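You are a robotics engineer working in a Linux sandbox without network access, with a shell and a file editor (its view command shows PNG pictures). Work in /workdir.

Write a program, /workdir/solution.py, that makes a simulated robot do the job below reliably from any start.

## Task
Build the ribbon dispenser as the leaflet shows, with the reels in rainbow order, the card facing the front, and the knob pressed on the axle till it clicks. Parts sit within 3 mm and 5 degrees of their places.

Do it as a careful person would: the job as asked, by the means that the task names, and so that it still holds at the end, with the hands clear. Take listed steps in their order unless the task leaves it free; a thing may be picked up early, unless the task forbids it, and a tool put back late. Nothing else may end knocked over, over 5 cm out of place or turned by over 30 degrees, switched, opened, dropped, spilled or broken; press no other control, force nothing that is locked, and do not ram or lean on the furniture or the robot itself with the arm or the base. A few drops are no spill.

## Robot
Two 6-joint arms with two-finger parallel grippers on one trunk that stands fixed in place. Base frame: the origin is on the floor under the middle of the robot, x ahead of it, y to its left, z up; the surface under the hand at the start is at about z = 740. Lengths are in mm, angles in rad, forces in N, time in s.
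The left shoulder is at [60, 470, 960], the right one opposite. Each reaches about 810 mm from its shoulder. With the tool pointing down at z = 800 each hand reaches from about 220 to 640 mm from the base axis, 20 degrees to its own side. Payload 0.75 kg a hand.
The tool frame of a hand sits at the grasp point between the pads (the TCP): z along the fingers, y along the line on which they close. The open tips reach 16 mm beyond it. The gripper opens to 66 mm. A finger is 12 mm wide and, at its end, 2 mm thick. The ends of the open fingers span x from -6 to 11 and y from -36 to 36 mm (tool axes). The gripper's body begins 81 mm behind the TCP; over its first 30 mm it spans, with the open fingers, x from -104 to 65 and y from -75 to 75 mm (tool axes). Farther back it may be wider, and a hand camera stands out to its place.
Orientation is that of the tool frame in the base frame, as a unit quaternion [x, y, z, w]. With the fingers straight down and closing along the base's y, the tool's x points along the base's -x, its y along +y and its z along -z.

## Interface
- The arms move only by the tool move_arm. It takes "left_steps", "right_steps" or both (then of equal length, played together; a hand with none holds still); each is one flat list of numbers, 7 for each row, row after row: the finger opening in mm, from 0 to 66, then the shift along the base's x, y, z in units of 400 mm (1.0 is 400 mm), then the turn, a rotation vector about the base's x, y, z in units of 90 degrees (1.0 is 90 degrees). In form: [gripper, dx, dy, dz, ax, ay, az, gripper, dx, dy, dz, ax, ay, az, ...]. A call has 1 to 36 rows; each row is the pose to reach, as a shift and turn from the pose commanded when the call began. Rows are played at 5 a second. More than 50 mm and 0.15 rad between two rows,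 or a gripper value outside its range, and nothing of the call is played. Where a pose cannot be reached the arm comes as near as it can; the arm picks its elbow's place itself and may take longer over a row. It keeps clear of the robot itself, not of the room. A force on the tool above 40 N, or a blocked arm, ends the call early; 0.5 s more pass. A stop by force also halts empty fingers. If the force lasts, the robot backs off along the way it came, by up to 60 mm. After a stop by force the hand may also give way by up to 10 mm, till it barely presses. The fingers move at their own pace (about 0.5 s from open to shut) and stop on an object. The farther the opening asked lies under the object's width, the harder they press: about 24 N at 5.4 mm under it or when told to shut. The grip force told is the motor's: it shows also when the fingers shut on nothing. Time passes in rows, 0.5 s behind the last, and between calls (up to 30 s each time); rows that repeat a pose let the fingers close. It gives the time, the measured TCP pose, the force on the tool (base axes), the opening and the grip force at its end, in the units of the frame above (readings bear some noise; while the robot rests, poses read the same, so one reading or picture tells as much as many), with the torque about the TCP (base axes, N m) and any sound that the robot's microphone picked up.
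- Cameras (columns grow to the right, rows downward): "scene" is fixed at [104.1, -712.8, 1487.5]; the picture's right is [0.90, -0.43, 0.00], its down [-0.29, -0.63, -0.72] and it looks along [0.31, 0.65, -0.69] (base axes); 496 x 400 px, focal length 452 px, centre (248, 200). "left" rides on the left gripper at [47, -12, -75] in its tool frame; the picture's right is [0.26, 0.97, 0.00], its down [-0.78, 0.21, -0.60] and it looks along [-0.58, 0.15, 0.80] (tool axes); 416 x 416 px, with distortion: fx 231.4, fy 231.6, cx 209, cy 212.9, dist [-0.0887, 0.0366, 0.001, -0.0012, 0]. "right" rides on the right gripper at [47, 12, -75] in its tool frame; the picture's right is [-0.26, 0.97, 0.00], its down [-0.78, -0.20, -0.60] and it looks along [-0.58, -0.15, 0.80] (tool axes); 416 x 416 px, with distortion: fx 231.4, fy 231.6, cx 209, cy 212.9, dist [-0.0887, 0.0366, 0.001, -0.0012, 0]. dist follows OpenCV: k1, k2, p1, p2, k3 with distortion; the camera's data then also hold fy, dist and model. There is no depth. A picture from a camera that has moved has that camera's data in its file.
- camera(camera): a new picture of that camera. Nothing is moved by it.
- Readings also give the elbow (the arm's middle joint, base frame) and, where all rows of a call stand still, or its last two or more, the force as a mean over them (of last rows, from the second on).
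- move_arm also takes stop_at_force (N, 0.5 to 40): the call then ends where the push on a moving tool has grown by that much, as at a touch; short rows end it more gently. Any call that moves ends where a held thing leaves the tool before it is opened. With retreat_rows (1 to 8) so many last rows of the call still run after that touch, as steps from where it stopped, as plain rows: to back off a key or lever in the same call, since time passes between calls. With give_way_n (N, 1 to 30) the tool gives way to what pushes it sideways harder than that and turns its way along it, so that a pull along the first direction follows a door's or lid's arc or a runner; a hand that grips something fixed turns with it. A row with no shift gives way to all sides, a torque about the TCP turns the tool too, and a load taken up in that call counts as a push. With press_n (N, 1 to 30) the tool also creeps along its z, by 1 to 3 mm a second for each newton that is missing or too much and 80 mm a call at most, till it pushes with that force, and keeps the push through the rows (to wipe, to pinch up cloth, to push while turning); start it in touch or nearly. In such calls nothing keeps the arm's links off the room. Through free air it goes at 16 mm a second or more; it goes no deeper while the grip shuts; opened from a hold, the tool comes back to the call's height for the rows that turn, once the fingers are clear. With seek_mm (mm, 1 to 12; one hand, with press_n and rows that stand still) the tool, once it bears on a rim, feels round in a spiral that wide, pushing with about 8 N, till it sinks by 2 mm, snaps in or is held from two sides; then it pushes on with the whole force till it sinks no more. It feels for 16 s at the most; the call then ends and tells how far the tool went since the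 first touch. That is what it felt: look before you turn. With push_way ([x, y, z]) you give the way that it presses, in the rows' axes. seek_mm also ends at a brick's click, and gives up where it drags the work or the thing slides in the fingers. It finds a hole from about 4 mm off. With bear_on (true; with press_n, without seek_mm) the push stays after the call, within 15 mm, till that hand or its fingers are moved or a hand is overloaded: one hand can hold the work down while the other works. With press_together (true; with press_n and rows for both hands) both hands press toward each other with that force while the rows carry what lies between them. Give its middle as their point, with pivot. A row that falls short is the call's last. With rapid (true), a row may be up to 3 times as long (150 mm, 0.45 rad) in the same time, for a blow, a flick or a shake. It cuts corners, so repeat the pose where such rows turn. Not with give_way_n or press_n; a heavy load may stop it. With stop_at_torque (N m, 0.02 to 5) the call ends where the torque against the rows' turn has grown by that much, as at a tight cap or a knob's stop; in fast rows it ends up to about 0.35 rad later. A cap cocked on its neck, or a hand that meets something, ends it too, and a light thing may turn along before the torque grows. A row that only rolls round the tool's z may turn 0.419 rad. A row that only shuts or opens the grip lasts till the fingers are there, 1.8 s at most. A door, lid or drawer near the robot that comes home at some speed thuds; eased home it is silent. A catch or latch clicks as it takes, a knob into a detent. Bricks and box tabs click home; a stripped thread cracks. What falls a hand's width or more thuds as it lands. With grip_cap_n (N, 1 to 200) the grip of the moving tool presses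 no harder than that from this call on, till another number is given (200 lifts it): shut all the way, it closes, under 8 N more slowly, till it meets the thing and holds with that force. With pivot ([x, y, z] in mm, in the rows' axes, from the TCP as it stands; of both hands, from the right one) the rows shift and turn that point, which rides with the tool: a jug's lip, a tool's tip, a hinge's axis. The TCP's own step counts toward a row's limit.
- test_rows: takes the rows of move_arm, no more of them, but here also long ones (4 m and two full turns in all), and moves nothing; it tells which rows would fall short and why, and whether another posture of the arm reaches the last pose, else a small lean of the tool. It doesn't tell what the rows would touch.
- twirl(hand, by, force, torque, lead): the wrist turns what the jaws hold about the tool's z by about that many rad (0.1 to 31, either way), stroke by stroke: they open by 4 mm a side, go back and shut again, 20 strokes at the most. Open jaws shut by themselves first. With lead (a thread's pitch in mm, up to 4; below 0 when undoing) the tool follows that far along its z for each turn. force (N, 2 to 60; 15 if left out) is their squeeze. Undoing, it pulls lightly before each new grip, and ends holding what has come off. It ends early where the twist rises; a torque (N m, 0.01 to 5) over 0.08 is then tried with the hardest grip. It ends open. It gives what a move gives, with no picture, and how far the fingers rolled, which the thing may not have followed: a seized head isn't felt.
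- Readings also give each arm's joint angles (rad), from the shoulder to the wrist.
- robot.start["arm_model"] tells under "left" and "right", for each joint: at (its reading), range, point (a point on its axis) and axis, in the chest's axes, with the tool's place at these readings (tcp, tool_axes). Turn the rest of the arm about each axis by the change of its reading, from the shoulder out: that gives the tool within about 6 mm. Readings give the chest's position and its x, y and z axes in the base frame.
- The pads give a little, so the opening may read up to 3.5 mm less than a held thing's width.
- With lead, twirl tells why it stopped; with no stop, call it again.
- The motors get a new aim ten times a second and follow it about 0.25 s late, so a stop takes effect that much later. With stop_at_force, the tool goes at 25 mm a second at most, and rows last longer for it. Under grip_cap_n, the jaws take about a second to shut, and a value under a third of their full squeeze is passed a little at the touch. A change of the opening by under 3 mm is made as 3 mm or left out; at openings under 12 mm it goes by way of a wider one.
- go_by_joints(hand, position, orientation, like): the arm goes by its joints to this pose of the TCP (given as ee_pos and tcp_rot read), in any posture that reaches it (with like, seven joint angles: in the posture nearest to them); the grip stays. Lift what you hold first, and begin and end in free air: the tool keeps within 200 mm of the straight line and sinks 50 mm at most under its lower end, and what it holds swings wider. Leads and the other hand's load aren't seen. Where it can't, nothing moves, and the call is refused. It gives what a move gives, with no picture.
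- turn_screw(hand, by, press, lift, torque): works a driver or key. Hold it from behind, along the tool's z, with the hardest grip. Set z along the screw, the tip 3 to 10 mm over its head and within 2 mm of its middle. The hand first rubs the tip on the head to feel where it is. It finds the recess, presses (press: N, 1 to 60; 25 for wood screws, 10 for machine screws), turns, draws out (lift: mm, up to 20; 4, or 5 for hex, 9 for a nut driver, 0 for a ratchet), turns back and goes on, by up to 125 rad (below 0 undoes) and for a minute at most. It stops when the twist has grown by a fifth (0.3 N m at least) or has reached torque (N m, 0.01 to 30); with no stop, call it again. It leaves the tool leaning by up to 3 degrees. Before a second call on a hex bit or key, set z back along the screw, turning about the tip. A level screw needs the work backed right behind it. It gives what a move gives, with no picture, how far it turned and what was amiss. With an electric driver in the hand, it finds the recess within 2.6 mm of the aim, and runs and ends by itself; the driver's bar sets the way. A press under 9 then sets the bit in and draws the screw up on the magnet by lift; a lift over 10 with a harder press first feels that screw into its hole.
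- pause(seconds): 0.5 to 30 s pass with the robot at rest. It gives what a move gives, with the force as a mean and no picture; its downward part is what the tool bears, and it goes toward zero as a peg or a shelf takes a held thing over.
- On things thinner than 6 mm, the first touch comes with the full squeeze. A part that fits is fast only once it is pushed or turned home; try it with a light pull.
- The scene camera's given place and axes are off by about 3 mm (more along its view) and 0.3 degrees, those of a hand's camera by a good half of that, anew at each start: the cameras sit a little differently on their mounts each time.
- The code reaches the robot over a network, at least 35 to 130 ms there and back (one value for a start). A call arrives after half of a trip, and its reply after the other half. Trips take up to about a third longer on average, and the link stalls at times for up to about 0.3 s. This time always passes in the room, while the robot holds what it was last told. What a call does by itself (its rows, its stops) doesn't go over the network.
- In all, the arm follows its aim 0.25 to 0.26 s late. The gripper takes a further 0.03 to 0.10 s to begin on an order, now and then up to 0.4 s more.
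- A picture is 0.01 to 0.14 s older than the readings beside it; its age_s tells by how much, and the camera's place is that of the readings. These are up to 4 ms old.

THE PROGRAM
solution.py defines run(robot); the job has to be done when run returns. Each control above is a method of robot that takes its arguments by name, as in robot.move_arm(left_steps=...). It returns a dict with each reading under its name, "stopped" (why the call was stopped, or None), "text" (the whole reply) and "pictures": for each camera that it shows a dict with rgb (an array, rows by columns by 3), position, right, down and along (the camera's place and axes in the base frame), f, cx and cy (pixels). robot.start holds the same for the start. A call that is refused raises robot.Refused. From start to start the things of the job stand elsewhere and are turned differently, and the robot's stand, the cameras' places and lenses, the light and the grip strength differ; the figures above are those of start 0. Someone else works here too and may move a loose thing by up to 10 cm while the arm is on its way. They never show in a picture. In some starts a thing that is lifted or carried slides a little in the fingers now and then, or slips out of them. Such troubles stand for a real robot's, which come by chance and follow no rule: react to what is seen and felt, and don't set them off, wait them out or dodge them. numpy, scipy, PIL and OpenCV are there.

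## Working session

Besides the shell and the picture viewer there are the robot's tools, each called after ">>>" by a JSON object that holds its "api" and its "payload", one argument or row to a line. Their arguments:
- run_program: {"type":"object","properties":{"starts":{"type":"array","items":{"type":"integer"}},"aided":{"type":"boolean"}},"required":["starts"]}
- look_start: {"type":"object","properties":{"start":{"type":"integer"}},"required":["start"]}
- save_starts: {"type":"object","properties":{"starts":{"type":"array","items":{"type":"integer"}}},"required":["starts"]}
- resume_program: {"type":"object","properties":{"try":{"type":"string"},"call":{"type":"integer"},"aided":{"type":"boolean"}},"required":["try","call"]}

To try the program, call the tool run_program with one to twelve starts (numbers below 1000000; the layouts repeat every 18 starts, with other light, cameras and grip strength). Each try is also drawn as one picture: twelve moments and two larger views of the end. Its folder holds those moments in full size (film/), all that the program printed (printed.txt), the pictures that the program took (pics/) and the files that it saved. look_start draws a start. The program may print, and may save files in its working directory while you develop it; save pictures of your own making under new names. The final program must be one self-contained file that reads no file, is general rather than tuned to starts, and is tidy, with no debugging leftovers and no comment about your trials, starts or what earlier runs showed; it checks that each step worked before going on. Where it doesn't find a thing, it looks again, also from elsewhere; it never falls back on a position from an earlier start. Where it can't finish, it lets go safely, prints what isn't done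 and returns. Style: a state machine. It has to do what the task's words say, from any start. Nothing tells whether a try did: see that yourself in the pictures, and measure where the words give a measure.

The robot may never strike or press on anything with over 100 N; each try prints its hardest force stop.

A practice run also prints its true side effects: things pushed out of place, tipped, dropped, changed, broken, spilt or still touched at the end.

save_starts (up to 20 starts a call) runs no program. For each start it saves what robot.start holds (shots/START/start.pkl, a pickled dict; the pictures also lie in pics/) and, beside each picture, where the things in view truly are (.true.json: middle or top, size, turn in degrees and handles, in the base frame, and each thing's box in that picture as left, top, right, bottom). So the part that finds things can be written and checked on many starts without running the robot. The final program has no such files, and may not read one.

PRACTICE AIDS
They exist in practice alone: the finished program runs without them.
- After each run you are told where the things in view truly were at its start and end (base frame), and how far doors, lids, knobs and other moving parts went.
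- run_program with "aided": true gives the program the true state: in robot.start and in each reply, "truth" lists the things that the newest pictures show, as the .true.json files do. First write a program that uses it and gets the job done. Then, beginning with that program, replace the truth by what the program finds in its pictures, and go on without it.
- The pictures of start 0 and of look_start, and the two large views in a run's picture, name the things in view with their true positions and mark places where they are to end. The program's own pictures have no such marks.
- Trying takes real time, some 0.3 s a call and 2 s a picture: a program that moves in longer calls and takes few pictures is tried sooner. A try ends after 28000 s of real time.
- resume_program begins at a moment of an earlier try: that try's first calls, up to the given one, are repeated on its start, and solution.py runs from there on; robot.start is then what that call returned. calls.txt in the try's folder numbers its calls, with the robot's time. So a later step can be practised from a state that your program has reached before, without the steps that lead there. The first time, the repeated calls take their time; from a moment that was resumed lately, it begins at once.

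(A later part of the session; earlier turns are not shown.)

```bash
cd /workdir && wc -l src/*.py && cat build.py && cat src/a_geometry.py src/b_shapes.py
```

```text
  153 src/a_geometry.py
  186 src/b_shapes.py
  182 src/c_vision.py
   72 src/d_survey.py
  193 src/e_arm.py
  157 src/f_plan.py
  144 src/g_scene.py
  541 src/h_job.py
 1628 total
import sys,glob
"python3 build.py [final | dev [extra.py] [KEY=VALUE ...]]"
src='\n\n'.join(open(f).read() for f in sorted(glob.glob('/workdir/src/*.py')))
if sys.argv[1]!='final':
    src+=open('/workdir/dev.py').read()
    for a in sys.argv[2:]:
        src+='\n'+(open(a).read() if a.endswith('.py') else a)+'\n'
compile(src,'solution.py','exec')
open('/workdir/solution.py','w').write(src); print(len(src.split('\n')),'lines')
"""Builds the ribbon dispenser with two arms and their hand cameras.

Everything is found by fitting edge models of the parts to the pictures.  The same pictures calibrate the
arms.  A state machine takes the leaflet's steps in order and checks each part where it has been put.
Lengths are in mm, angles in rad, poses are 4 x 4 matrices.
"""
from collections import namedtuple
from dataclasses import dataclass

import cv2
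import numpy as np
from numpy.linalg import inv, norm
from scipy.optimize import linear_sum_assignment
from scipy.spatial import cKDTree
from scipy.spatial.transform import Rotation

TABLE = 740.0
DEG = np.pi / 180
X, Y, Z = np.eye(3)


class Trouble(Exception):
    """A step did not work."""


# ---------------------------------------------------------------- geometry

def unit(v):
    return np.asarray(v, float) / norm(v)


def dot(a, b):
    return (a * b).sum(-1)


def pose(rotation=None, position=(0, 0, 0)):
    T = np.eye(4)
    if rotation is not None:
        T[:3, :3] = rotation
    T[:3, 3] = position
    return T


def shift(x=0.0, y=0.0, z=0.0):
    return pose(None, (x, y, z))


def turn(vector):
    return pose(cv2.Rodrigues(np.array(vector, float))[0])


def about(point, vector):
    """The turn about an axis through a point."""
    return shift(*point) @ turn(vector) @ shift(*-np.asarray(point))


def flat_pose(x, y, yaw, z=TABLE):
    """An upright pose, or an array of them."""
    T = np.zeros(np.shape(yaw) + (4, 4)) + np.eye(4)
    T[..., 0, 0], T[..., 0, 1], T[..., 1, 0], T[..., 1, 1] = np.cos(yaw), -np.sin(yaw), np.sin(yaw), np.cos(yaw)
    T[..., 0, 3], T[..., 1, 3], T[..., 2, 3] = x, y, z
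    return T


def yaw_of(T):
    return np.arctan2(T[1, 0], T[0, 0])


def wrapped(angle):
    return (angle + np.pi) % (2 * np.pi) - np.pi


def rotation_vector(T):
    return Rotation.from_matrix(T[:3, :3]).as_rotvec()


def motion(d):
    """The pose that turns by d[:3] and shifts by d[3:]."""
    return shift(*d[3:]) @ turn(d[:3])


def difference(A, B):
    """The d with B = A @ motion(d)."""
    D = inv(A) @ B
    return np.r_[rotation_vector(D), D[:3, 3]]


def between(A, B, share):
    return A @ motion(difference(A, B) * share)


def apply(T, points):
    return np.asarray(points, float) @ T[:3, :3].T + T[:3, 3]


def spread(turns, shifts):
    """The covariance of a pose, from standard deviations in degrees and mm."""
    return np.diag(np.r_[np.ones(3) * turns * DEG, np.ones(3) * shifts] ** 2)


def carried(cov, T):
    """The covariance of a pose that lies at T in a frame whose own pose has the given covariance."""
    J = np.zeros((6, 6))
    J[:3, :3] = J[3:, 3:] = T[:3, :3].T
    J[3:, :3] = T[:3, :3].T @ np.cross(np.eye(3), T[:3, 3]).T
    return J @ cov @ J.T


def hand_turn(heading, tilt):
    """Fingers down and tilted towards the heading, which is also where the camera looks."""
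    return turn(Z * heading) @ turn(Y * (np.pi - tilt))


# ---------------------------------------------------------------- kinematics of an arm

UPPER_ARM, FOREARM, WRIST_TO_TCP, ELBOW_BEND = 305.9, 300.0, 199.7, 0.1974
JOINT_LOW = np.array([-3.05, -1.81, 0.04, -3.05, 0.25, -3.05])
JOINT_HIGH = np.array([3.05, 1.22, 3.10, 3.05, 2.19, 3.05])
FLANGE, TCP_TO_TIPS = turn(Y * np.pi / 2), shift(2.8, 0, 16)
EASY_REACH, CLEAR_OF_TRUNK = 588.0, 180.0


def shoulder(side):
    return np.array([60.0, 470.0 * side, 960.0])


def forward(side, q):
    elbow = shift(*shoulder(side)) @ turn(Z * q[0]) @ turn(Y * (q[1] + ELBOW_BEND)) @ shift(z=UPPER_ARM)
    wrist = elbow @ turn(Y * (q[2] - ELBOW_BEND - np.pi / 2)) @ shift(FOREARM)
    return wrist @ turn(X * q[3]) @ turn(Y * q[4]) @ turn(X * q[5]) @ shift(WRIST_TO_TCP) @ FLANGE


def inverse(side, T):
    """The joints that put the TCP at T (one pose or many), and how far the wrist is then from the shoulder."""
    across, closing, along = T[..., :3, 0], T[..., :3, 1], T[..., :3, 2]
    x, y, z = np.moveaxis(T[..., :3, 3] - WRIST_TO_TCP * along - shoulder(side), -1, 0)
    stretch = np.sqrt(x * x + y * y + z * z)
    d = np.clip(stretch, 20, UPPER_ARM + FOREARM - 0.01)
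    waist, lean = np.arctan2(y, x), np.arctan2(np.hypot(x, y), z)
    upper = lean - np.arccos((UPPER_ARM ** 2 + d * d - FOREARM ** 2) / (2 * UPPER_ARM * d)) - ELBOW_BEND
    fore = lean + np.arccos((FOREARM ** 2 + d * d - UPPER_ARM ** 2) / (2 * FOREARM * d))
    ahead = np.stack([np.cos(waist) * np.sin(fore), np.sin(waist) * np.sin(fore), np.cos(fore)], -1)
    left = np.stack([-np.sin(waist), np.cos(waist), 0 * waist], -1)
    roll = np.arctan2(dot(left, along), -dot(np.cross(ahead, left), along))
    pitch = np.arccos(np.clip(dot(ahead, along), -1, 1))
    return np.stack([waist, upper, fore - upper, roll, pitch, np.arctan2(dot(ahead, closing), -dot(ahead, across))], -1), stretch


def margin(side, T):
    """By how many mm the finger tips are within easy reach at T.  A joint near its limit counts as no reach."""
    q, stretch = inverse(side, T @ inv(TCP_TO_TIPS))
    free = np.minimum(q - JOINT_LOW, JOINT_HIGH - q).min(-1) - 0.12
    return np.min([EASY_REACH - stretch, stretch - 240, free * 300, T[..., 0, 3] - CLEAR_OF_TRUNK], 0)
# ---------------------------------------------------------------- edge models

class Solid:
    """A convex body, lofted through rings of points."""

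    def __init__(self, rings, smooth=False, drawn=True):
        rings = np.array(rings, float)
        m, n, _ = rings.shape
        self.corners = rings.reshape(-1, 3)
        faces = [range(n), range((m - 1) * n, m * n)]
        faces += [[a * n + i, a * n + (i + 1) % n, (a + 1) * n + (i + 1) % n, (a + 1) * n + i]
                  for a in range(m - 1) for i in range(n)]
        planes = []
        for face in faces:
            p = self.corners[list(face)]
            middle = p.mean(0)
            normal = unit(np.cross(p - middle, np.roll(p, -1, 0) - middle).sum(0))
            normal *= np.sign(normal @ (middle - self.corners.mean(0)))
            planes.append(np.r_[normal, normal @ middle])
        self.planes = np.array(planes)
        normals = self.planes[:, :3]
        walls = normals[2:].reshape(m - 1, n, 3)
        self.edges = []
        for a in range(m if drawn else 0):
            for i in range(n):
                self.edges.append((rings[a, i], rings[a, (i + 1) % n], walls[a - 1, i] if a else normals[0],
                                   walls[a, i] if a < m - 1 else normals[1], False))
                if a < m - 1:
                    self.edges.append((rings[a, i], rings[a + 1, i], walls[a, i - 1], walls[a, i], smooth))


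def ring(profile, axis, at):
    return np.insert(np.array(profile, float), axis, at, axis=1)


def rectangle(a0, a1, b0, b1):
    return [(a0, b0), (a1, b0), (a1, b1), (a0, b1)]


def circle(a, b, radius, n=32):
    angles = np.arange(n) * 2 * np.pi / n
    return np.c_[np.cos(angles), np.sin(angles)] * radius * (1 + 3.3 / n ** 2) + (a, b)


def mirrored(half, middle=0.0):
    return [(middle + a, b) for a, b in half] + [(middle - a, b) for a, b in half[::-1]]


def prism(profile, axis, low, high, drawn=True):
    return Solid([ring(profile, axis, low), ring(profile, axis, high)], drawn=drawn)


def box(x0, x1, y0, y1, z0, z1):
    return prism(rectangle(x0, x1, y0, y1), 2, z0, z1)


def block(x, y, half_x, half_y, z0, z1):
    return box(x - half_x, x + half_x, y - half_y, y + half_y, z0, z1)


def lathe(steps, axis=0, centre=(0, 0), n=32, drawn=True):
    return Solid([ring(circle(*centre, radius, n), axis, at) for at, radius in steps], True, drawn)


def marking(loop, normal):
    """The edges of a loop that is drawn on a face."""
    return [(a, b, normal, normal, False) for a, b in zip(loop, np.roll(loop, -1, 0))]


class Shape:
    """Points along the edges of a rigid thing, with the bodies that can hide them."""

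    def __init__(self, solids, markings=(), step=2.0, above=-np.inf):
        rows = []
        for a, b, face1, face2, smooth in [e for s in solids for e in s.edges] + [e for m in markings for e in m]:
            n = max(1, round(norm(b - a) / step))
            rows += [np.r_[a + (b - a) * (k + 0.5) / n, unit(b - a), face1, face2, smooth] for k in range(n)]
        rows = np.array([row for row in rows if row[2] > above])
        self.points, self.along, self.face1, self.face2 = (rows[:, k:k + 3] for k in (0, 3, 6, 9))
        self.smooth = rows[:, 12] > 0
        self.planes = np.vstack([s.planes for s in solids]).astype(np.float32)
        self.first_plane = np.cumsum([0] + [len(s.planes) for s in solids[:-1]])
        corners = np.vstack([s.corners for s in solids])
        self.low, self.high = corners.min(0), corners.max(0)
        self.middle, self.radius = (self.low + self.high) / 2, norm(self.high - self.low) / 2
        self.corners = np.array(np.meshgrid(*zip(self.low, self.high))).reshape(3, -1).T

    def hides(self, eye, points, skin):
        """Which points lie behind the shape, shrunk by skin, as seen from the eye."""
        rays = points - eye
        near = norm(np.cross(rays, self.middle - eye), axis=1) < (self.radius + 2) * norm(rays, axis=1)
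        slope = rays[near].astype(np.float32) @ self.planes[:, :3].T
        slope[np.abs(slope) < 1e-6] = 1e-6
        cut = (self.planes[:, 3] - skin - self.planes[:, :3] @ eye).astype(np.float32) / slope
        enter = np.maximum.reduceat(np.where(slope < 0, cut, 0), self.first_plane, axis=1)
        leave = np.minimum.reduceat(np.where(slope > 0, cut, 1), self.first_plane, axis=1)
        near[near] = (np.maximum(enter, 0) < np.minimum(leave, 1)).any(1)
        return near


# The stand's x runs along the axle to the right, its y to the back; its origin is under its middle.
AXLE_Y, AXLE_Z, DECK, PLATE_IN, PLATE_OUT, PLATE_TOP = 21.0, 38.7, 13.7, 95.3, 105.3, 69.7
PITCH, PIN_X, PIN_Y, POST_TOP, SLOT_Y = 25.0, 100.0, -25.0, 27.5, -47.0
STAND_FEET, MAT_TOP = 1.5, 7.0


def stand_shape():
    solids = [block(0, 0, 107.6, 54.6, 0, DECK), block(0, SLOT_Y, 31.4, 4.3, DECK, 20.8)]
    markings = [marking(ring(rectangle(-29.3, 29.3, SLOT_Y - 2.1, SLOT_Y + 2.1), 2, 20.8), Z)]
    plate = mirrored([(30, DECK), (30, 49.5), (25, 61.6), (12, PLATE_TOP)], AXLE_Y)
    hole = circle(AXLE_Y, AXLE_Z, 4.5, 12)
    for s in (-1, 1):
        solids += [prism(plate, 0, s * PLATE_IN, s * PLATE_OUT),
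                   block(0, AXLE_Y + s * 20.7, PLATE_IN, 2.15, DECK, 20.5),
                   block(s * PIN_X, PIN_Y, 5.9, 5.9, DECK, POST_TOP),
                   lathe([(POST_TOP, 2.4), (35.7, 2.4), (38.7, 1.5)], 2, (s * PIN_X, PIN_Y), 12)]
        markings += [marking(ring(hole, 0, s * PLATE_IN), -s * X), marking(ring(hole, 0, s * PLATE_OUT), s * X)]
        for x in np.arange(-3, 4) * PITCH + s * 3.3:
            rib = [(x - 1.5, DECK), (x + 1.5, DECK), (x + 1.5, 22.2), (x, 24.7), (x - 1.5, 22.2)]
            solids.append(prism(rib, 1, AXLE_Y - 18.55, AXLE_Y + 18.55))
    return Shape(solids, markings)


def reel_shape():
    solids = [lathe([(-6, 24), (6, 24)], drawn=False)] + [lathe([(s * 5.95, 25), (s * 7.05, 25)]) for s in (-1, 1)]
    return Shape(solids, [marking(ring(circle(0, 0, radius, 24), 0, s * 7.05), s * X)
                          for radius in (19, 11, 7.9) for s in (-1, 1)])


def divider_shape(above=-np.inf):
    tab, body = [(17.8, -25), (17.8, -14)], [(26, -14), (26, 16.8), (14.7, 36.7), (7.4, 45)]
    return Shape([prism(mirrored(tab + body), 0, -1.5, 1.5), prism(mirrored(body), 0, -1.5, 1.5, drawn=False)],
                 [marking(ring(circle(0, 0, 5.8, 16), 0, s * 1.5), s * X) for s in (-1, 1)], above=above)


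AXLE_LENGTH, TAB_CORNER = 224.0, np.array([0, 17.8, -25])
STAND, REEL, DIVIDER, CROWN = stand_shape(), reel_shape(), divider_shape(), divider_shape(above=20)
AXLE = Shape([lathe([(-AXLE_LENGTH, 1.4), (2.4 - AXLE_LENGTH, 3.8), (0, 3.8)]), lathe([(0, 10.9), (15.6, 10.9), (18, 8.2)])])
KNOB = Shape([lathe([(-20, 8.4), (-17.5, 11), (0, 11)])], [marking(ring(circle(0, 0, 4.4, 12), 0, 0), X)])
BAR = Shape([block(0, 0, 106, 6, 0, 8)], [marking(ring(circle(s * PIN_X, 0, 3, 12), 2, 8), Z) for s in (-1, 1)])
CARD = Shape([block(0, 0, 27.5, 1, 0, 28)], [marking(ring(rectangle(-25.5, 25.5, 24, 26.1), 1, -1), -Y)])

# Each mat has the axes of a stand that faces the robot.  The homes are where the parts lie on it.
REEL_HOMES = [shift(x, y, 32) for y in (-47.5, 47.5) for x in (-90, -30, 30, 90)]
DIVIDER_HOMES = [shift(38 * k, 0, 32) for k in range(-3, 4)]
KNOB_HOME, CARD_HOME = shift(75, -132.8, 18.1), shift(-60.6, -133.5, MAT_TOP)
AXLE_HOME, BAR_HOME = shift(103, -90.6, 23.2), shift(0, -165, 15.9)
LEFT_MAT = Shape([box(-144.9, 134.8, -178.4, 101.3, 0, MAT_TOP), block(-60.6, -133.5, 31.4, 4, MAT_TOP, 15.9)]
                 + [block(65, -132.8 + s * 11, 6.8, 1.5, MAT_TOP, 10.1) for s in (-1, 1)]
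                 + [block(*home[:2, 3], 10.8, 22, MAT_TOP, 14) for home in REEL_HOMES], step=3)
RIGHT_MAT = Shape([box(-139.8, 139.8, -229.8, 49.8, 0, MAT_TOP)]
                  + [block(*home[:2, 3], 4.65, 21.5, MAT_TOP, 15.9) for home in DIVIDER_HOMES]
                  + [block(x, -90.6, 4, 7.1, MAT_TOP, 24.3) for x in (-69.8, 60)]
                  + [block(x, -165, 3.9, 11.9, MAT_TOP, 15.9) for x in (-60, 60)], step=3)

# The hand's frame has the tool's axes, with its origin between the finger tips.
CAMERA_MOUNT = {1: motion([-0.5442, -0.4186, 1.2641, 44.2, -12.5, -91.1]),
                -1: motion([-0.4484, -0.5827, 1.7593, 44.2, 12.5, -91.1])}
FINGER_EDGES = np.array([[[-3.28, -0.45, 3.56], [-25.56, 5.76, -57.97]], [[2.05, -0.25, 5.93], [-4.71, -0.14, 4.88]],
                         [[4.16, -0.03, 4.96], [12.55, 18.22, -36.81]], [[-0.4, 1.67, -14.93], [-16.18, 6.0, -59.04]]])
FINGER_BARS = [[(2.7, 6), (-4.9, 5.5), (-11.3, -12.5), (7.2, -12.5)], [(-2.3, -11.5), (-11.3, -11.5), (-29.3, -66.5), (-19.3, -66.5)],
               [(7.2, -11.5), (-3.8, -11.5), (4.7, -53.5), (13.7, -45.5)],
               [(13.7, -44.5), (4.7, -52.5), (12.7, -70.5), (27.7, -66.5), (25.7, -54.5)],
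               [(-29.3, -62.5), (20.7, -62.5), (20.7, -74.5), (-41.3, -84.5)]]


def finger_edges(opening):
    """Points on the fingers' outlines, and the edges' directions there."""
    points, along = [], []
    for s in (-1, 1):
        for a, b in (FINGER_EDGES + Y * opening / 2) * (1, s, 1):
            n = round(norm(b - a) / 2)
            points += [a + (b - a) * (k + 0.5) / n for k in range(n)]
            along += [unit(b - a)] * n
    return np.array(points), np.array(along)


def finger_bodies(opening):
    """The fingers as convex clouds of points."""
    share = np.linspace(0, 1, 6)[:, None, None]
    for s in (-1, 1):
        for bar in FINGER_BARS:
            corners = np.array([(x, s * (opening / 2 + y), z) for x, z in bar for y in (0.15 - 0.1 * z, 3.3 - 0.42 * z)])
            yield (corners * share + np.roll(corners, 2, 0) * (1 - share)).reshape(-1, 3)
```

```bash
cd /workdir && cat src/h_job.py
```

```text
# ---------------------------------------------------------------- the job

OVER_STAND, PATIENCE = TABLE + 92, 5
ASIDES = [(0, 0), (0, -1.5), (0, 0), (2, -1), (-2, -1), (0, 2), (3, 0), (-3, 0), (0, -3), (0, 0)]
RAINBOW = {'red': (161, 51, 52), 'orange': (207, 115, 44), 'yellow': (224, 173, 60), 'green': (64, 102, 49),
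           'teal': (66, 143, 140), 'blue': (56, 85, 145), 'purple': (104, 65, 123), 'pink': (190, 110, 130)}


def hues(colours):
    """Colours without their brightness, and without the cast that they have in common."""
    logs = np.log(np.array(colours, float) + 8)
    logs -= logs.mean(1, keepdims=True)
    return logs - logs.mean(0)


def viewpoint(arm, target, distance, heading, tilt):
    """The hand's pose that has the target in the half of the picture that the fingers leave free."""
    T = hand_turn(heading * DEG, tilt * DEG)
    return shift(*(target - apply(T @ arm.mount, unit([0, -0.45, 1]) * distance))) @ T


def apart(A, B):
    """The least distance between the middle lines of two hands with their wrists."""
    line = np.linspace([0, 0, -60], [0, 0, -220], 5)
    return norm(apply(A, line)[:, None] - apply(B, line), axis=2).min()


class Job:
    """The state machine.  Each state is a method that returns the next one."""

    def __init__(self, robot):
        self.rig = Rig(robot)
        self.scene, self.survey = Scene(self.rig), self.rig.survey
        self.left, self.right = self.rig.arms
        self.todo, self.hold, self.troubles = list(self.scene.parts), None, 0

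    def run(self, state):
        while state:
            try:
                state = self.enter(state)
            except (Trouble, self.rig.robot.Refused) as trouble:
                print(f'Trouble: {trouble}.')
                log('TROUBLE', trouble)
                self.troubles += 1
                state = self.recover if self.troubles <= PATIENCE else self.give_up

    def enter(self, state):
        return state()

    @property
    def stand(self):
        return self.survey.place('stand')

    def other(self, arm):
        return self.right if arm is self.left else self.left

    def park(self, arm):
        arm.travel(shift(260, 400 * arm.side, 990) @ hand_turn(0, 0))
        arm.restate()

    def use(self, arm):
        """Clears the other arm out of the way."""
        other = self.other(arm)
        if other.hand[1, 3] * other.side < 380:
            self.park(other)
        return arm

    # ------------------------------------------------------------ looking

    def overviews(self, arm):
        for x, y, distance, heading, tilt in ((470, 170, 470, -15, 22), (480, 300, 430, 0, 22), (450, 30, 400, -35, 25),
                                              (540, 230, 380, -5, 30), (440, -60, 380, -45, 30)):
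            target = np.array([x + 30 * (arm.side < 0), y * arm.side - 60 * (arm.side < 0), TABLE])
            yield viewpoint(arm, target, distance, heading * arm.side, tilt)

    def viewpoints(self, arm, target, distance):
        """Poses from which the arm can look at a target, the easiest first."""
        away = target - shoulder(arm.side)
        outward = np.arctan2(away[1], away[0]) / DEG
        views = [(abs(aside) / 3 + abs(tilt - 20), viewpoint(arm, target, distance, outward + aside, tilt))
                 for aside in range(-75, 76, 15) for tilt in range(0, 51, 10)]
        limit = self.survey.place('left mat')[0, 3] + 110
        return [T for _, T in sorted(views, key=lambda view: view[0])
                if margin(arm.side, T) > 10 and T[2, 3] > 860 and T[0, 3] < limit]

    def round_about(self, arm, name, distance):
        """Three poses from which the arm sees a place from different sides."""
        views = self.viewpoints(arm, apply(self.survey.place(name), PLACES[name].middle), distance)
        chosen = views[:1]
        while 0 < len(chosen) < 3:
            chosen.append(max(views, key=lambda T: min(norm(offset(T, other)[:3]) for other in chosen)))
        return chosen

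    def side_views(self, arm, part, target, hands=()):
        """Three poses, clear of the given hands, from which the arm sees a part at a target slantwise."""
        middle, faces = apply(target, part.shape.middle), (target @ part.kind.hold)[:3, 1]

        def room(T):
            return min([200] + [apart(T, hand) for hand in hands])

        def worth(T):
            sight = unit(middle - apply(T, arm.mount[:3, 3]))
            return room(T) / 300 + sight[2] / 2 - abs(abs(unit(sight * (1, 1, 0)) @ faces) - 0.78)

        views = [T for T in self.viewpoints(arm, middle + Z * 25, 300) if room(T) > 165]
        return sorted(views, key=worth, reverse=True)[:12:5]

    def see(self, arm, place, part=None, cov=None):
        """Takes a picture and finds a place in it, and a part."""
        picture = arm.look()
        found = self.scene.locate(arm, picture, place)
        return found and (part is None or self.scene.inspect(arm, picture, part, cov))

    def look_around(self):
        for arm in self.rig.arms:
            self.park(arm)
        for arm in self.rig.arms:
            mat = arm.name + ' mat'
            for T in self.overviews(arm):
                arm.travel(T)
                picture = arm.look()
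                for name in (mat, 'stand'):
                    if name not in self.scene.found:
                        self.scene.search(arm, picture, name)
                if mat in self.scene.found:
                    break
            else:
                raise Trouble(f'the {mat} was not found')
            self.park(arm)
        if 'stand' not in self.scene.found:
            self.find('stand')
        return self.calibrate

    def calibrate(self):
        """Looks at the mats and the stand from several sides, and tells the reels by their colours."""
        colours = {reel: [] for reel in self.scene.reels}
        for arm in self.rig.arms:
            for name, distance in ((arm.name + ' mat', 280), ('stand', 260)):
                for T in self.round_about(arm, name, distance):
                    arm.travel(T)
                    picture = arm.look()
                    if (self.scene.locate(arm, picture, name) or self.scene.search(arm, picture, name)) and name == 'left mat':
                        for reel in colours:
                            colours[reel] += self.scene.ribbon_colour(arm, picture, reel)
            self.park(arm)
        if not all(colours.values()):
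            raise Trouble('not all reels were seen')
        seen = hues([np.median(samples, 0) for samples in colours.values()])
        order = linear_sum_assignment(norm(hues(list(RAINBOW.values()))[:, None] - seen, axis=2) ** 2)[1]
        reels = self.todo[:8] = [self.scene.reels[k] for k in order]
        for k, (colour, reel) in enumerate(zip(RAINBOW, reels)):
            reel.name, reel.seat = f'{colour} reel', shift(PITCH * (k - 3.5), AXLE_Y, AXLE_Z)
        reels[0].kind = reels[-1].kind = END_REEL_KIND
        return self.choose

    def find(self, name):
        """Looks for a place that may have been moved, from near by and then from afar."""
        arms = [arm for arm in self.rig.arms if name in ('stand', arm.name + ' mat') and not self.threading(arm)]
        for arm in sorted(arms, key=lambda arm: len(arm.load)):
            near = self.round_about(arm, name, 320) if name in self.scene.found else []
            for T in near + list(self.overviews(arm)):
                arm.travel(T)
                picture = arm.look()
                self.survey.loosen(name, 6, 2)
                if self.scene.locate(arm, picture, name) or self.scene.search(arm, picture, name):
                    return self.park(arm)
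            self.park(arm)
        if arms:
            raise Trouble(f'the {name} was not found')

    # ------------------------------------------------------------ the order of work

    def ease(self, part):
        """The function that gives, for poses of the stand, the margin with which a part can be put in."""
        holds = [self.hold] if part.holder is part.arm else [way[2] for way in part.kind.ways(part.arm.side, self.scene.pose(part))]
        if not holds:
            raise Trouble(f'the {part.name} is out of reach')

        def margins(stands):
            best = np.max([part.kind.ease(part.arm.side, stands @ part.seat, hold, part.kind.stations) for hold in holds], 0)
            if part is self.scene.knob:
                return np.minimum(best, np.max([AXLE_KIND.ease(-1, stands @ self.scene.axle.seat, hold) for hold in BACKINGS], 0))
            return best
        return margins

    def choose(self):
        if not self.todo:
            return self.finish
        part = self.todo[0]
        if part.holder is not part.arm:
            return self.take if self.ease(part)(self.stand) >= 0 else self.drag_stand
        if self.ease(part)(self.stand) < -12 and not self.threading(part.arm):
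            return self.drag_stand
        return {self.scene.axle: self.thread, self.scene.knob: self.mount_knob}.get(part, self.put)

    def drag_stand(self):
        """Drags the stand by an end plate to where the hands reach it."""
        floor = Floor(self.survey.place('left mat'), self.survey.place('right mat'))
        sides = [arm.side for arm in self.rig.arms if not len(arm.load)]
        side, hold, end = plan_drag(floor, self.stand, [self.ease(part) for part in self.todo], sides)
        arm = self.use(self.left if side > 0 else self.right)
        arm.opening = WIDE
        arm.travel(raised(self.stand @ hold, 100))
        for height in (60, 42):
            self.survey.loosen('stand', 2, 1)
            if not self.see(arm, 'stand'):
                raise Trouble('the stand is not where it was')
            arm.glide(raised(self.stand @ hold, height))
        arm.lower(self.stand @ hold, 0, 7)
        arm.grip(0, 4)
        if not 54 < arm.width < 63:
            raise Trouble('the stand was missed')
        self.survey.loosen('stand', 2, 2)
        self.see(arm, 'stand')
        grip, now = inv(self.stand) @ arm.hand, np.r_[self.stand[:2, 3], yaw_of(self.stand)]
        d = np.r_[end[:2] - now[:2], wrapped(end[2] - now[2])]
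        try:
            for share in np.linspace(0, 1, int(norm(d * [1, 1, 150]) / 30) + 2):
                arm.glide(flat_pose(*(now + d * share), HEIGHTS['stand'] + 3) @ grip)
            arm.glide(flat_pose(*end, HEIGHTS['stand']) @ grip)
        finally:
            self.survey.put('stand', arm.hand @ inv(grip), 4, 3)
        arm.grip(WIDE)
        arm.rise(12, 30, 60, 100)
        if not self.see(arm, 'stand'):
            raise Trouble('the stand is not where it was dragged')
        return self.choose

    # ------------------------------------------------------------ taking a part

    def reach_for(self, part, hold):
        """Brings the open fingers down round a part, and shuts them."""
        arm, kind = part.arm, part.kind

        def goal():
            T = self.scene.pose(part)
            return flat_pose(T[0, 3], T[1, 3], yaw_of(T), T[2, 3]) @ hold

        crowded = part.holder == 'stand' and kind not in (AXLE_KIND, KNOB_KIND)
        arm.opening = WIDE
        arm.travel(raised(goal(), max(kind.lift, 60)))
        for height in (42, 26):
            self.survey.loosen(part.holder, *((4, 1) if height > 30 else (0.3, 0.1)))
            if not self.see(arm, part.holder, part, spread(1.5, 1.5)):
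                raise Trouble(f'the {part.name} is not where it was')
            if height < 30 or crowded:
                arm.opening = kind.width + (kind.slack if crowded else 20)
            arm.glide(raised(goal(), height))
        if not arm.lower(goal(), 0, 5):
            raise Trouble(f'the fingers do not get round the {part.name}')
        arm.grip(0, 4)
        if not max(kind.width - 3.6, kind.width / 4) < arm.width < kind.width + 2:
            raise Trouble(f'the {part.name} was missed')

    def take(self):
        part = self.todo[0]
        arm, kind = self.use(part.arm), part.kind
        _, hold, self.hold = min(kind.ways(arm.side, self.scene.pose(part)), key=lambda way: way[0] - min(
            kind.ease(arm.side, self.stand @ part.seat, way[2], kind.stations), 20) / 2)
        self.reach_for(part, hold)
        self.scene.grasp(part, arm, hold)
        if not self.threading(arm):
            arm.rise(10, 25, kind.lift)
        self.scene.inspect_held(arm, arm.look(), part, 1.5, 1)
        return self.choose

    # ------------------------------------------------------------ a part in the hand

    def post_witness(self, part, target):
        """Brings the other hand to where its camera sees from the side how a part hangs in the fingers."""
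        arm = self.other(part.arm)
        for T in self.side_views(arm, part, target, (part.arm.hand, self.carried_to(part, target))):
            arm.travel(T)
            picture = arm.look()
            self.survey.loosen('stand', 2, 1)
            if self.scene.locate(arm, picture, 'stand') and self.scene.inspect_held(arm, picture, part, 8, 5):
                return

    def watch(self, part, shifts=0.5, turns=0.3):
        """Has both cameras find the stand, which may have moved by so much, and the part in the hand."""
        self.survey.loosen('stand', shifts, turns)
        pictures = {arm: arm.look() for arm in (part.arm, self.other(part.arm))}
        if part.arm.width < part.kind.width / 4:
            raise Trouble(f'the {part.name} is not in the hand')
        if not any([self.scene.locate(arm, picture, 'stand') for arm, picture in pictures.items()]):
            self.survey.loosen('stand', 5, 2)
            if not any([self.scene.locate(arm, picture, 'stand') for arm, picture in pictures.items()]):
                raise Trouble('the stand is not where it was')
        for arm, picture in pictures.items():
            self.scene.inspect_held(arm, picture, part)

    def carried_to(self, part, target):
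        """The pose of the hand that has the part at a target, held about as planned."""
        return part.kind.like(target, target @ self.hold @ part.at) @ inv(part.at)

    def miss(self, part, target):
        """How far each corner of the part's bottom lies from where it would at the target, along the stand's axes."""
        now = part.kind.like(self.scene.pose(part), target)
        feet = part.shape.corners[part.shape.corners[:, 2] == part.shape.low[2]]
        return (apply(now, feet) - apply(target, feet)) @ self.stand[:3, :3]

    def foot(self, part):
        return apply(self.scene.pose(part), part.shape.middle) + Z * (part.shape.low - part.shape.middle)

    # ------------------------------------------------------------ putting a part in from above

    def lean(self, part):
        """The side to which a divider leans as it goes in, so that its tab enters corner first; 0 for other parts."""
        if part.kind is not DIVIDER_KIND:
            return 0
        hands = {side: self.carried_to(part, self.stand @ part.seat @ leaning(side)) for side in (-1, 1)}
        return max(hands, key=lambda side: min(margin(part.arm.side, raised(hands[side], 70)), 20) - 10 * hands[side][2, 2])

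    def centre(self, part, target):
        """Swings a part to hang right over the target.  True if it does."""
        for _ in range(5):
            miss = self.miss(part, target) * (1, 1, 0)
            log('GATE', part.name, self.miss(part, target).mean(0))
            if (np.abs(miss[:, :2]) < part.kind.play).all():
                return True
            foot, skew = self.foot(part), offset(part.arm.hand, self.carried_to(part, target))[2]
            part.arm.glide(swayed(about(foot, Z * skew) @ part.arm.hand, foot, self.stand[:3, :3] @ -miss.mean(0)))
        return False

    def sink(self, part, target, height):
        """Lowers a part to a height over the target.  Where it bears on a rim, the wrist rocks it.  True if it is down."""
        arm, goal = part.arm, self.carried_to(part, target)
        for reach in (0, 5, 9):
            if reach:
                sways = np.outer([0.5, 1, 0.5, 0, -0.5, -1, -0.5, 0, 0], reach * goal[:3, 1])
                log('SWEEP', reach, self.miss(part, target).mean(0))
                arm.rock(raised(goal, arm.hand[2, 3] - goal[2, 3] - 3), self.foot(part), sways)
                log('SWEPT', self.miss(part, target).mean(0))
            arm.lower(goal, height)
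            if arm.hand[2, 3] - goal[2, 3] < max(height, 0) + 3:
                return True
        return False

    def slide_in(self, part, target, side):
        """Dips a leaning divider's low corner into the slot, slides it to the slot's end, and lowers the other corner."""
        arm, goal = part.arm, self.carried_to(part, target)
        corner = apply(target, TAB_CORNER * (1, side, 1))
        over = swayed(goal, corner, 6.5 * side * self.stand[:3, 1])
        drop = corner[2] - apply(over @ inv(goal), corner)[2]
        if not self.sink(part, target, 3 + drop / 2):
            return False
        log('SWAY', self.miss(part, target).mean(0))
        arm.glide(raised(over, arm.hand[2, 3] - goal[2, 3]))
        arm.lower(raised(over, drop), -3, 3)
        log('SWAYED', self.miss(part, target).mean(0))
        return arm.hand[2, 3] - over[2, 3] - drop < 3.5

    def put(self):
        part = self.todo[0]
        arm, kind, side = part.arm, part.kind, self.lean(part)
        inward = -np.sign(part.seat[0, 3]) * kind.drops

        def target(height=0):
            return self.stand @ shift(inward * (0.3 + max(height - 25, 0) * 0.12)) @ part.seat @ leaning(side)

        def goal(height=0):
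            return self.carried_to(part, target(height))

        self.use(arm).travel(raised(goal(kind.lift), kind.lift))
        for _ in range(4):
            self.post_witness(part, target())
            self.watch(part)
            arm.glide(raised(goal(kind.lift - 12), kind.lift - 12))
            for height, step in ((kind.gate + 26, 9), (kind.gate + 10, 5.5)):
                arm.lower(goal(height), height, step, self.stand[:3, 0] * inward * 0.12)
                self.watch(part)
            arm.lower(goal(), kind.gate)
            if self.centre(part, target()):
                if kind.drops or (self.slide_in(part, target(), side) if side else self.sink(part, target(), -1.5)):
                    log('DOWN', part.name, self.miss(part, target()).mean(0))
                    return self.let_go
            arm.rise(10, kind.lift - (arm.hand[2, 3] - goal()[2, 3]))
        raise Trouble(f'the {part.name} did not go in')

    # ------------------------------------------------------------ the axle and its knob

    def tip(self):
        """Where the axle's tip is, from the mouth of the hole in the right end plate."""
        axle = self.scene.axle
        return apply(inv(self.stand @ axle.seat) @ self.scene.pose(axle), -X * AXLE_LENGTH)

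    def threading(self, arm):
        """Whether the arm holds the axle, and that is in the stand."""
        return self.scene.axle.holder is arm and self.tip()[0] < 0 and norm(self.tip()[1:]) < 20

    def thread(self):
        """Feeds the axle through the stand.  Where its tip catches, it is drawn back and aimed anew."""
        axle, arm = self.scene.axle, self.right

        def goal(depth, aside=(0, 0)):
            slope = np.cross(-X, np.r_[0, aside]) / max(depth, 60)
            return self.carried_to(axle, self.stand @ axle.seat @ turn(slope) @ shift(AXLE_LENGTH - depth))

        if not self.threading(arm):
            self.use(arm).travel(raised(goal(-31), 60))
        self.post_witness(axle, self.stand @ axle.seat @ shift(70))
        self.watch(axle, 2, 1)
        if not self.threading(arm):
            arm.lower(goal(-31), 0, 12)
            arm.glide(goal(-20))
            self.watch(axle)
        for aside in ASIDES:
            while -self.tip()[0] < AXLE_LENGTH - 4:
                if self.tip()[0] > 0:
                    for gap in (9, 7, 5.5, 4.5, 4, 3.5, 3, 2.5):
                        arm.glide(goal(-gap))
                        log('TIP', self.tip())
                        if gap < 5 and norm(self.tip()[1:]) < 1.3:
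                            break
                    depths = (1, 4, 7)
                else:
                    depths = np.minimum(np.array([6, 12, 18]) - self.tip()[0], AXLE_LENGTH + 2)
                for depth in depths:
                    arm.glide(goal(depth, aside))
                self.watch(axle, 4, 1.5)
                log('TIP', depths[-1], self.tip(), 'stand', show(self.stand))
                if -self.tip()[0] < depths[-1] - 6:
                    break
            else:
                return self.let_go
            arm.glide(goal(-self.tip()[0] - 12))
            self.watch(axle, 4, 1.5)
        raise Trouble('the axle does not go through')

    def mount_knob(self):
        """Holds the axle by its head, and sets the knob on its tip."""
        knob, axle, left = self.scene.knob, self.scene.axle, self.left

        def target(gap):
            return self.stand @ knob.seat @ shift(-gap)

        def goal(gap):
            return self.carried_to(knob, target(gap))

        self.use(left).travel(raised(goal(40), 40))
        self.post_witness(knob, target(20))
        self.watch(knob, 2, 1)
        left.lower(goal(40), 0, 10)
        left.glide(goal(30))
        self.watch(knob)
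        self.park(self.right)
        self.reach_for(axle, max(BACKINGS, key=lambda hold: min(AXLE_KIND.ease(-1, self.stand @ axle.seat, hold), 20)))
        self.watch(knob, 2, 1)
        for gap in (24, 20, 18, 17, 16.5, 16, 15.5, 15):
            left.glide(goal(gap))
            log('TIP', self.miss(knob, target(0)).mean(0))
            if gap < 20 and norm(self.miss(knob, target(gap)).mean(0)[1:]) < 1.2:
                break
        for gap in (12, 8, 4):
            left.glide(goal(gap))
            log('TIP', self.miss(knob, target(0)).mean(0), 'right', apply(inv(self.stand), self.right.hand[:3, 3]))
        return self.press

    def press(self):
        knob, left, right = self.scene.knob, self.left, self.right
        for force in (12, 20, 30):
            self.rig.play({left: [left.command] * 15, right: [right.command] * 15}, press_n=force, press_together=True)
            log('TIP', force, self.miss(knob, self.stand @ knob.seat).mean(0), 'right', apply(inv(self.stand), right.hand[:3, 3]), self.rig.reply['left_wrist_force'], self.rig.reply['right_wrist_force'])
            if 'click' in self.rig.reply['text']:
                break
        return None

    # ------------------------------------------------------------ after a part is in

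    def draw_out(self, arm, slack):
        """Opens the fingers a little, and lifts them clear of the stand."""
        arm.grip(min(arm.width + slack, WIDE))
        arm.rise(10, max(22, OVER_STAND - arm.hand[2, 3]))
        arm.opening = WIDE
        arm.rise(50)

    def let_go(self):
        part = self.todo[0]
        part.holder, part.at = 'stand', part.kind.like(part.seat, inv(self.stand) @ self.scene.pose(part))
        self.draw_out(part.arm, part.kind.slack)
        return self.confirm

    def confirm(self):
        """Looks whether the part has come to rest in its seat or otherwise.  If otherwise, it is put in again."""
        part = self.todo[0]
        rests, scores = [part.at] + [part.seat @ T for T in part.kind.mishaps], []
        self.survey.loosen('stand', 3, 1)
        for view in [None] + self.side_views(part.arm, part, self.stand @ part.seat):
            arm = self.other(part.arm) if view is None else self.use(part.arm)
            if view is not None:
                arm.travel(view)
            picture = arm.look()
            if self.scene.locate(arm, picture, 'stand'):
                scores += self.scene.compare(arm, picture, part, rests)
            mean = np.mean(scores, 0) if scores else np.zeros(len(rests))
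            log('SEATED', part.name, arm.name, (np.array(scores[-1:]) * 100).astype(int))
            if mean[0] > max(0.6, mean[1:].max() + 0.08):
                break
        if mean[0] < max(0.45, mean.max() - 0.05):
            part.at = rests[mean.argmax()]
            raise Trouble(f'the {part.name} does not sit right')
        self.todo.pop(0)
        self.troubles = 0
        return self.choose

    def finish(self):
        for arm in self.rig.arms:
            self.park(arm)
        print('The dispenser is built.')

    # ------------------------------------------------------------ trouble

    def withdraw(self, arm):
        """Brings a hand to its resting place, with the part that it holds."""
        part = self.todo[0]
        if part.holder is arm and arm.width < part.kind.width / 4:
            part.holder, part.at, arm.load = 'stand', inv(self.stand) @ self.scene.pose(part), NO_LOAD
        if self.threading(arm):
            return
        if part.holder is not arm:
            if arm.hand[2, 3] < OVER_STAND + 20:
                self.draw_out(arm, 6)
            arm.opening = WIDE
        elif arm.hand[2, 3] < OVER_STAND + 50:
            if part is self.scene.knob and norm(self.miss(part, self.stand @ part.seat).mean(0)) < 25:
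                arm.glide(self.carried_to(part, self.stand @ part.seat @ shift(-30)))
            arm.rise(10, OVER_STAND + 60 - arm.hand[2, 3])
        self.park(arm)

    def recover(self):
        """Draws the hands back, and looks for the stand and the mats anew."""
        for arm in self.rig.arms:
            self.withdraw(arm)
        if self.todo[0].seat is None:
            return self.look_around
        for name in PLACES:
            self.find(name)
        return self.choose

    def give_up(self):
        print('Not done:', ', '.join(part.name for part in self.todo))
```

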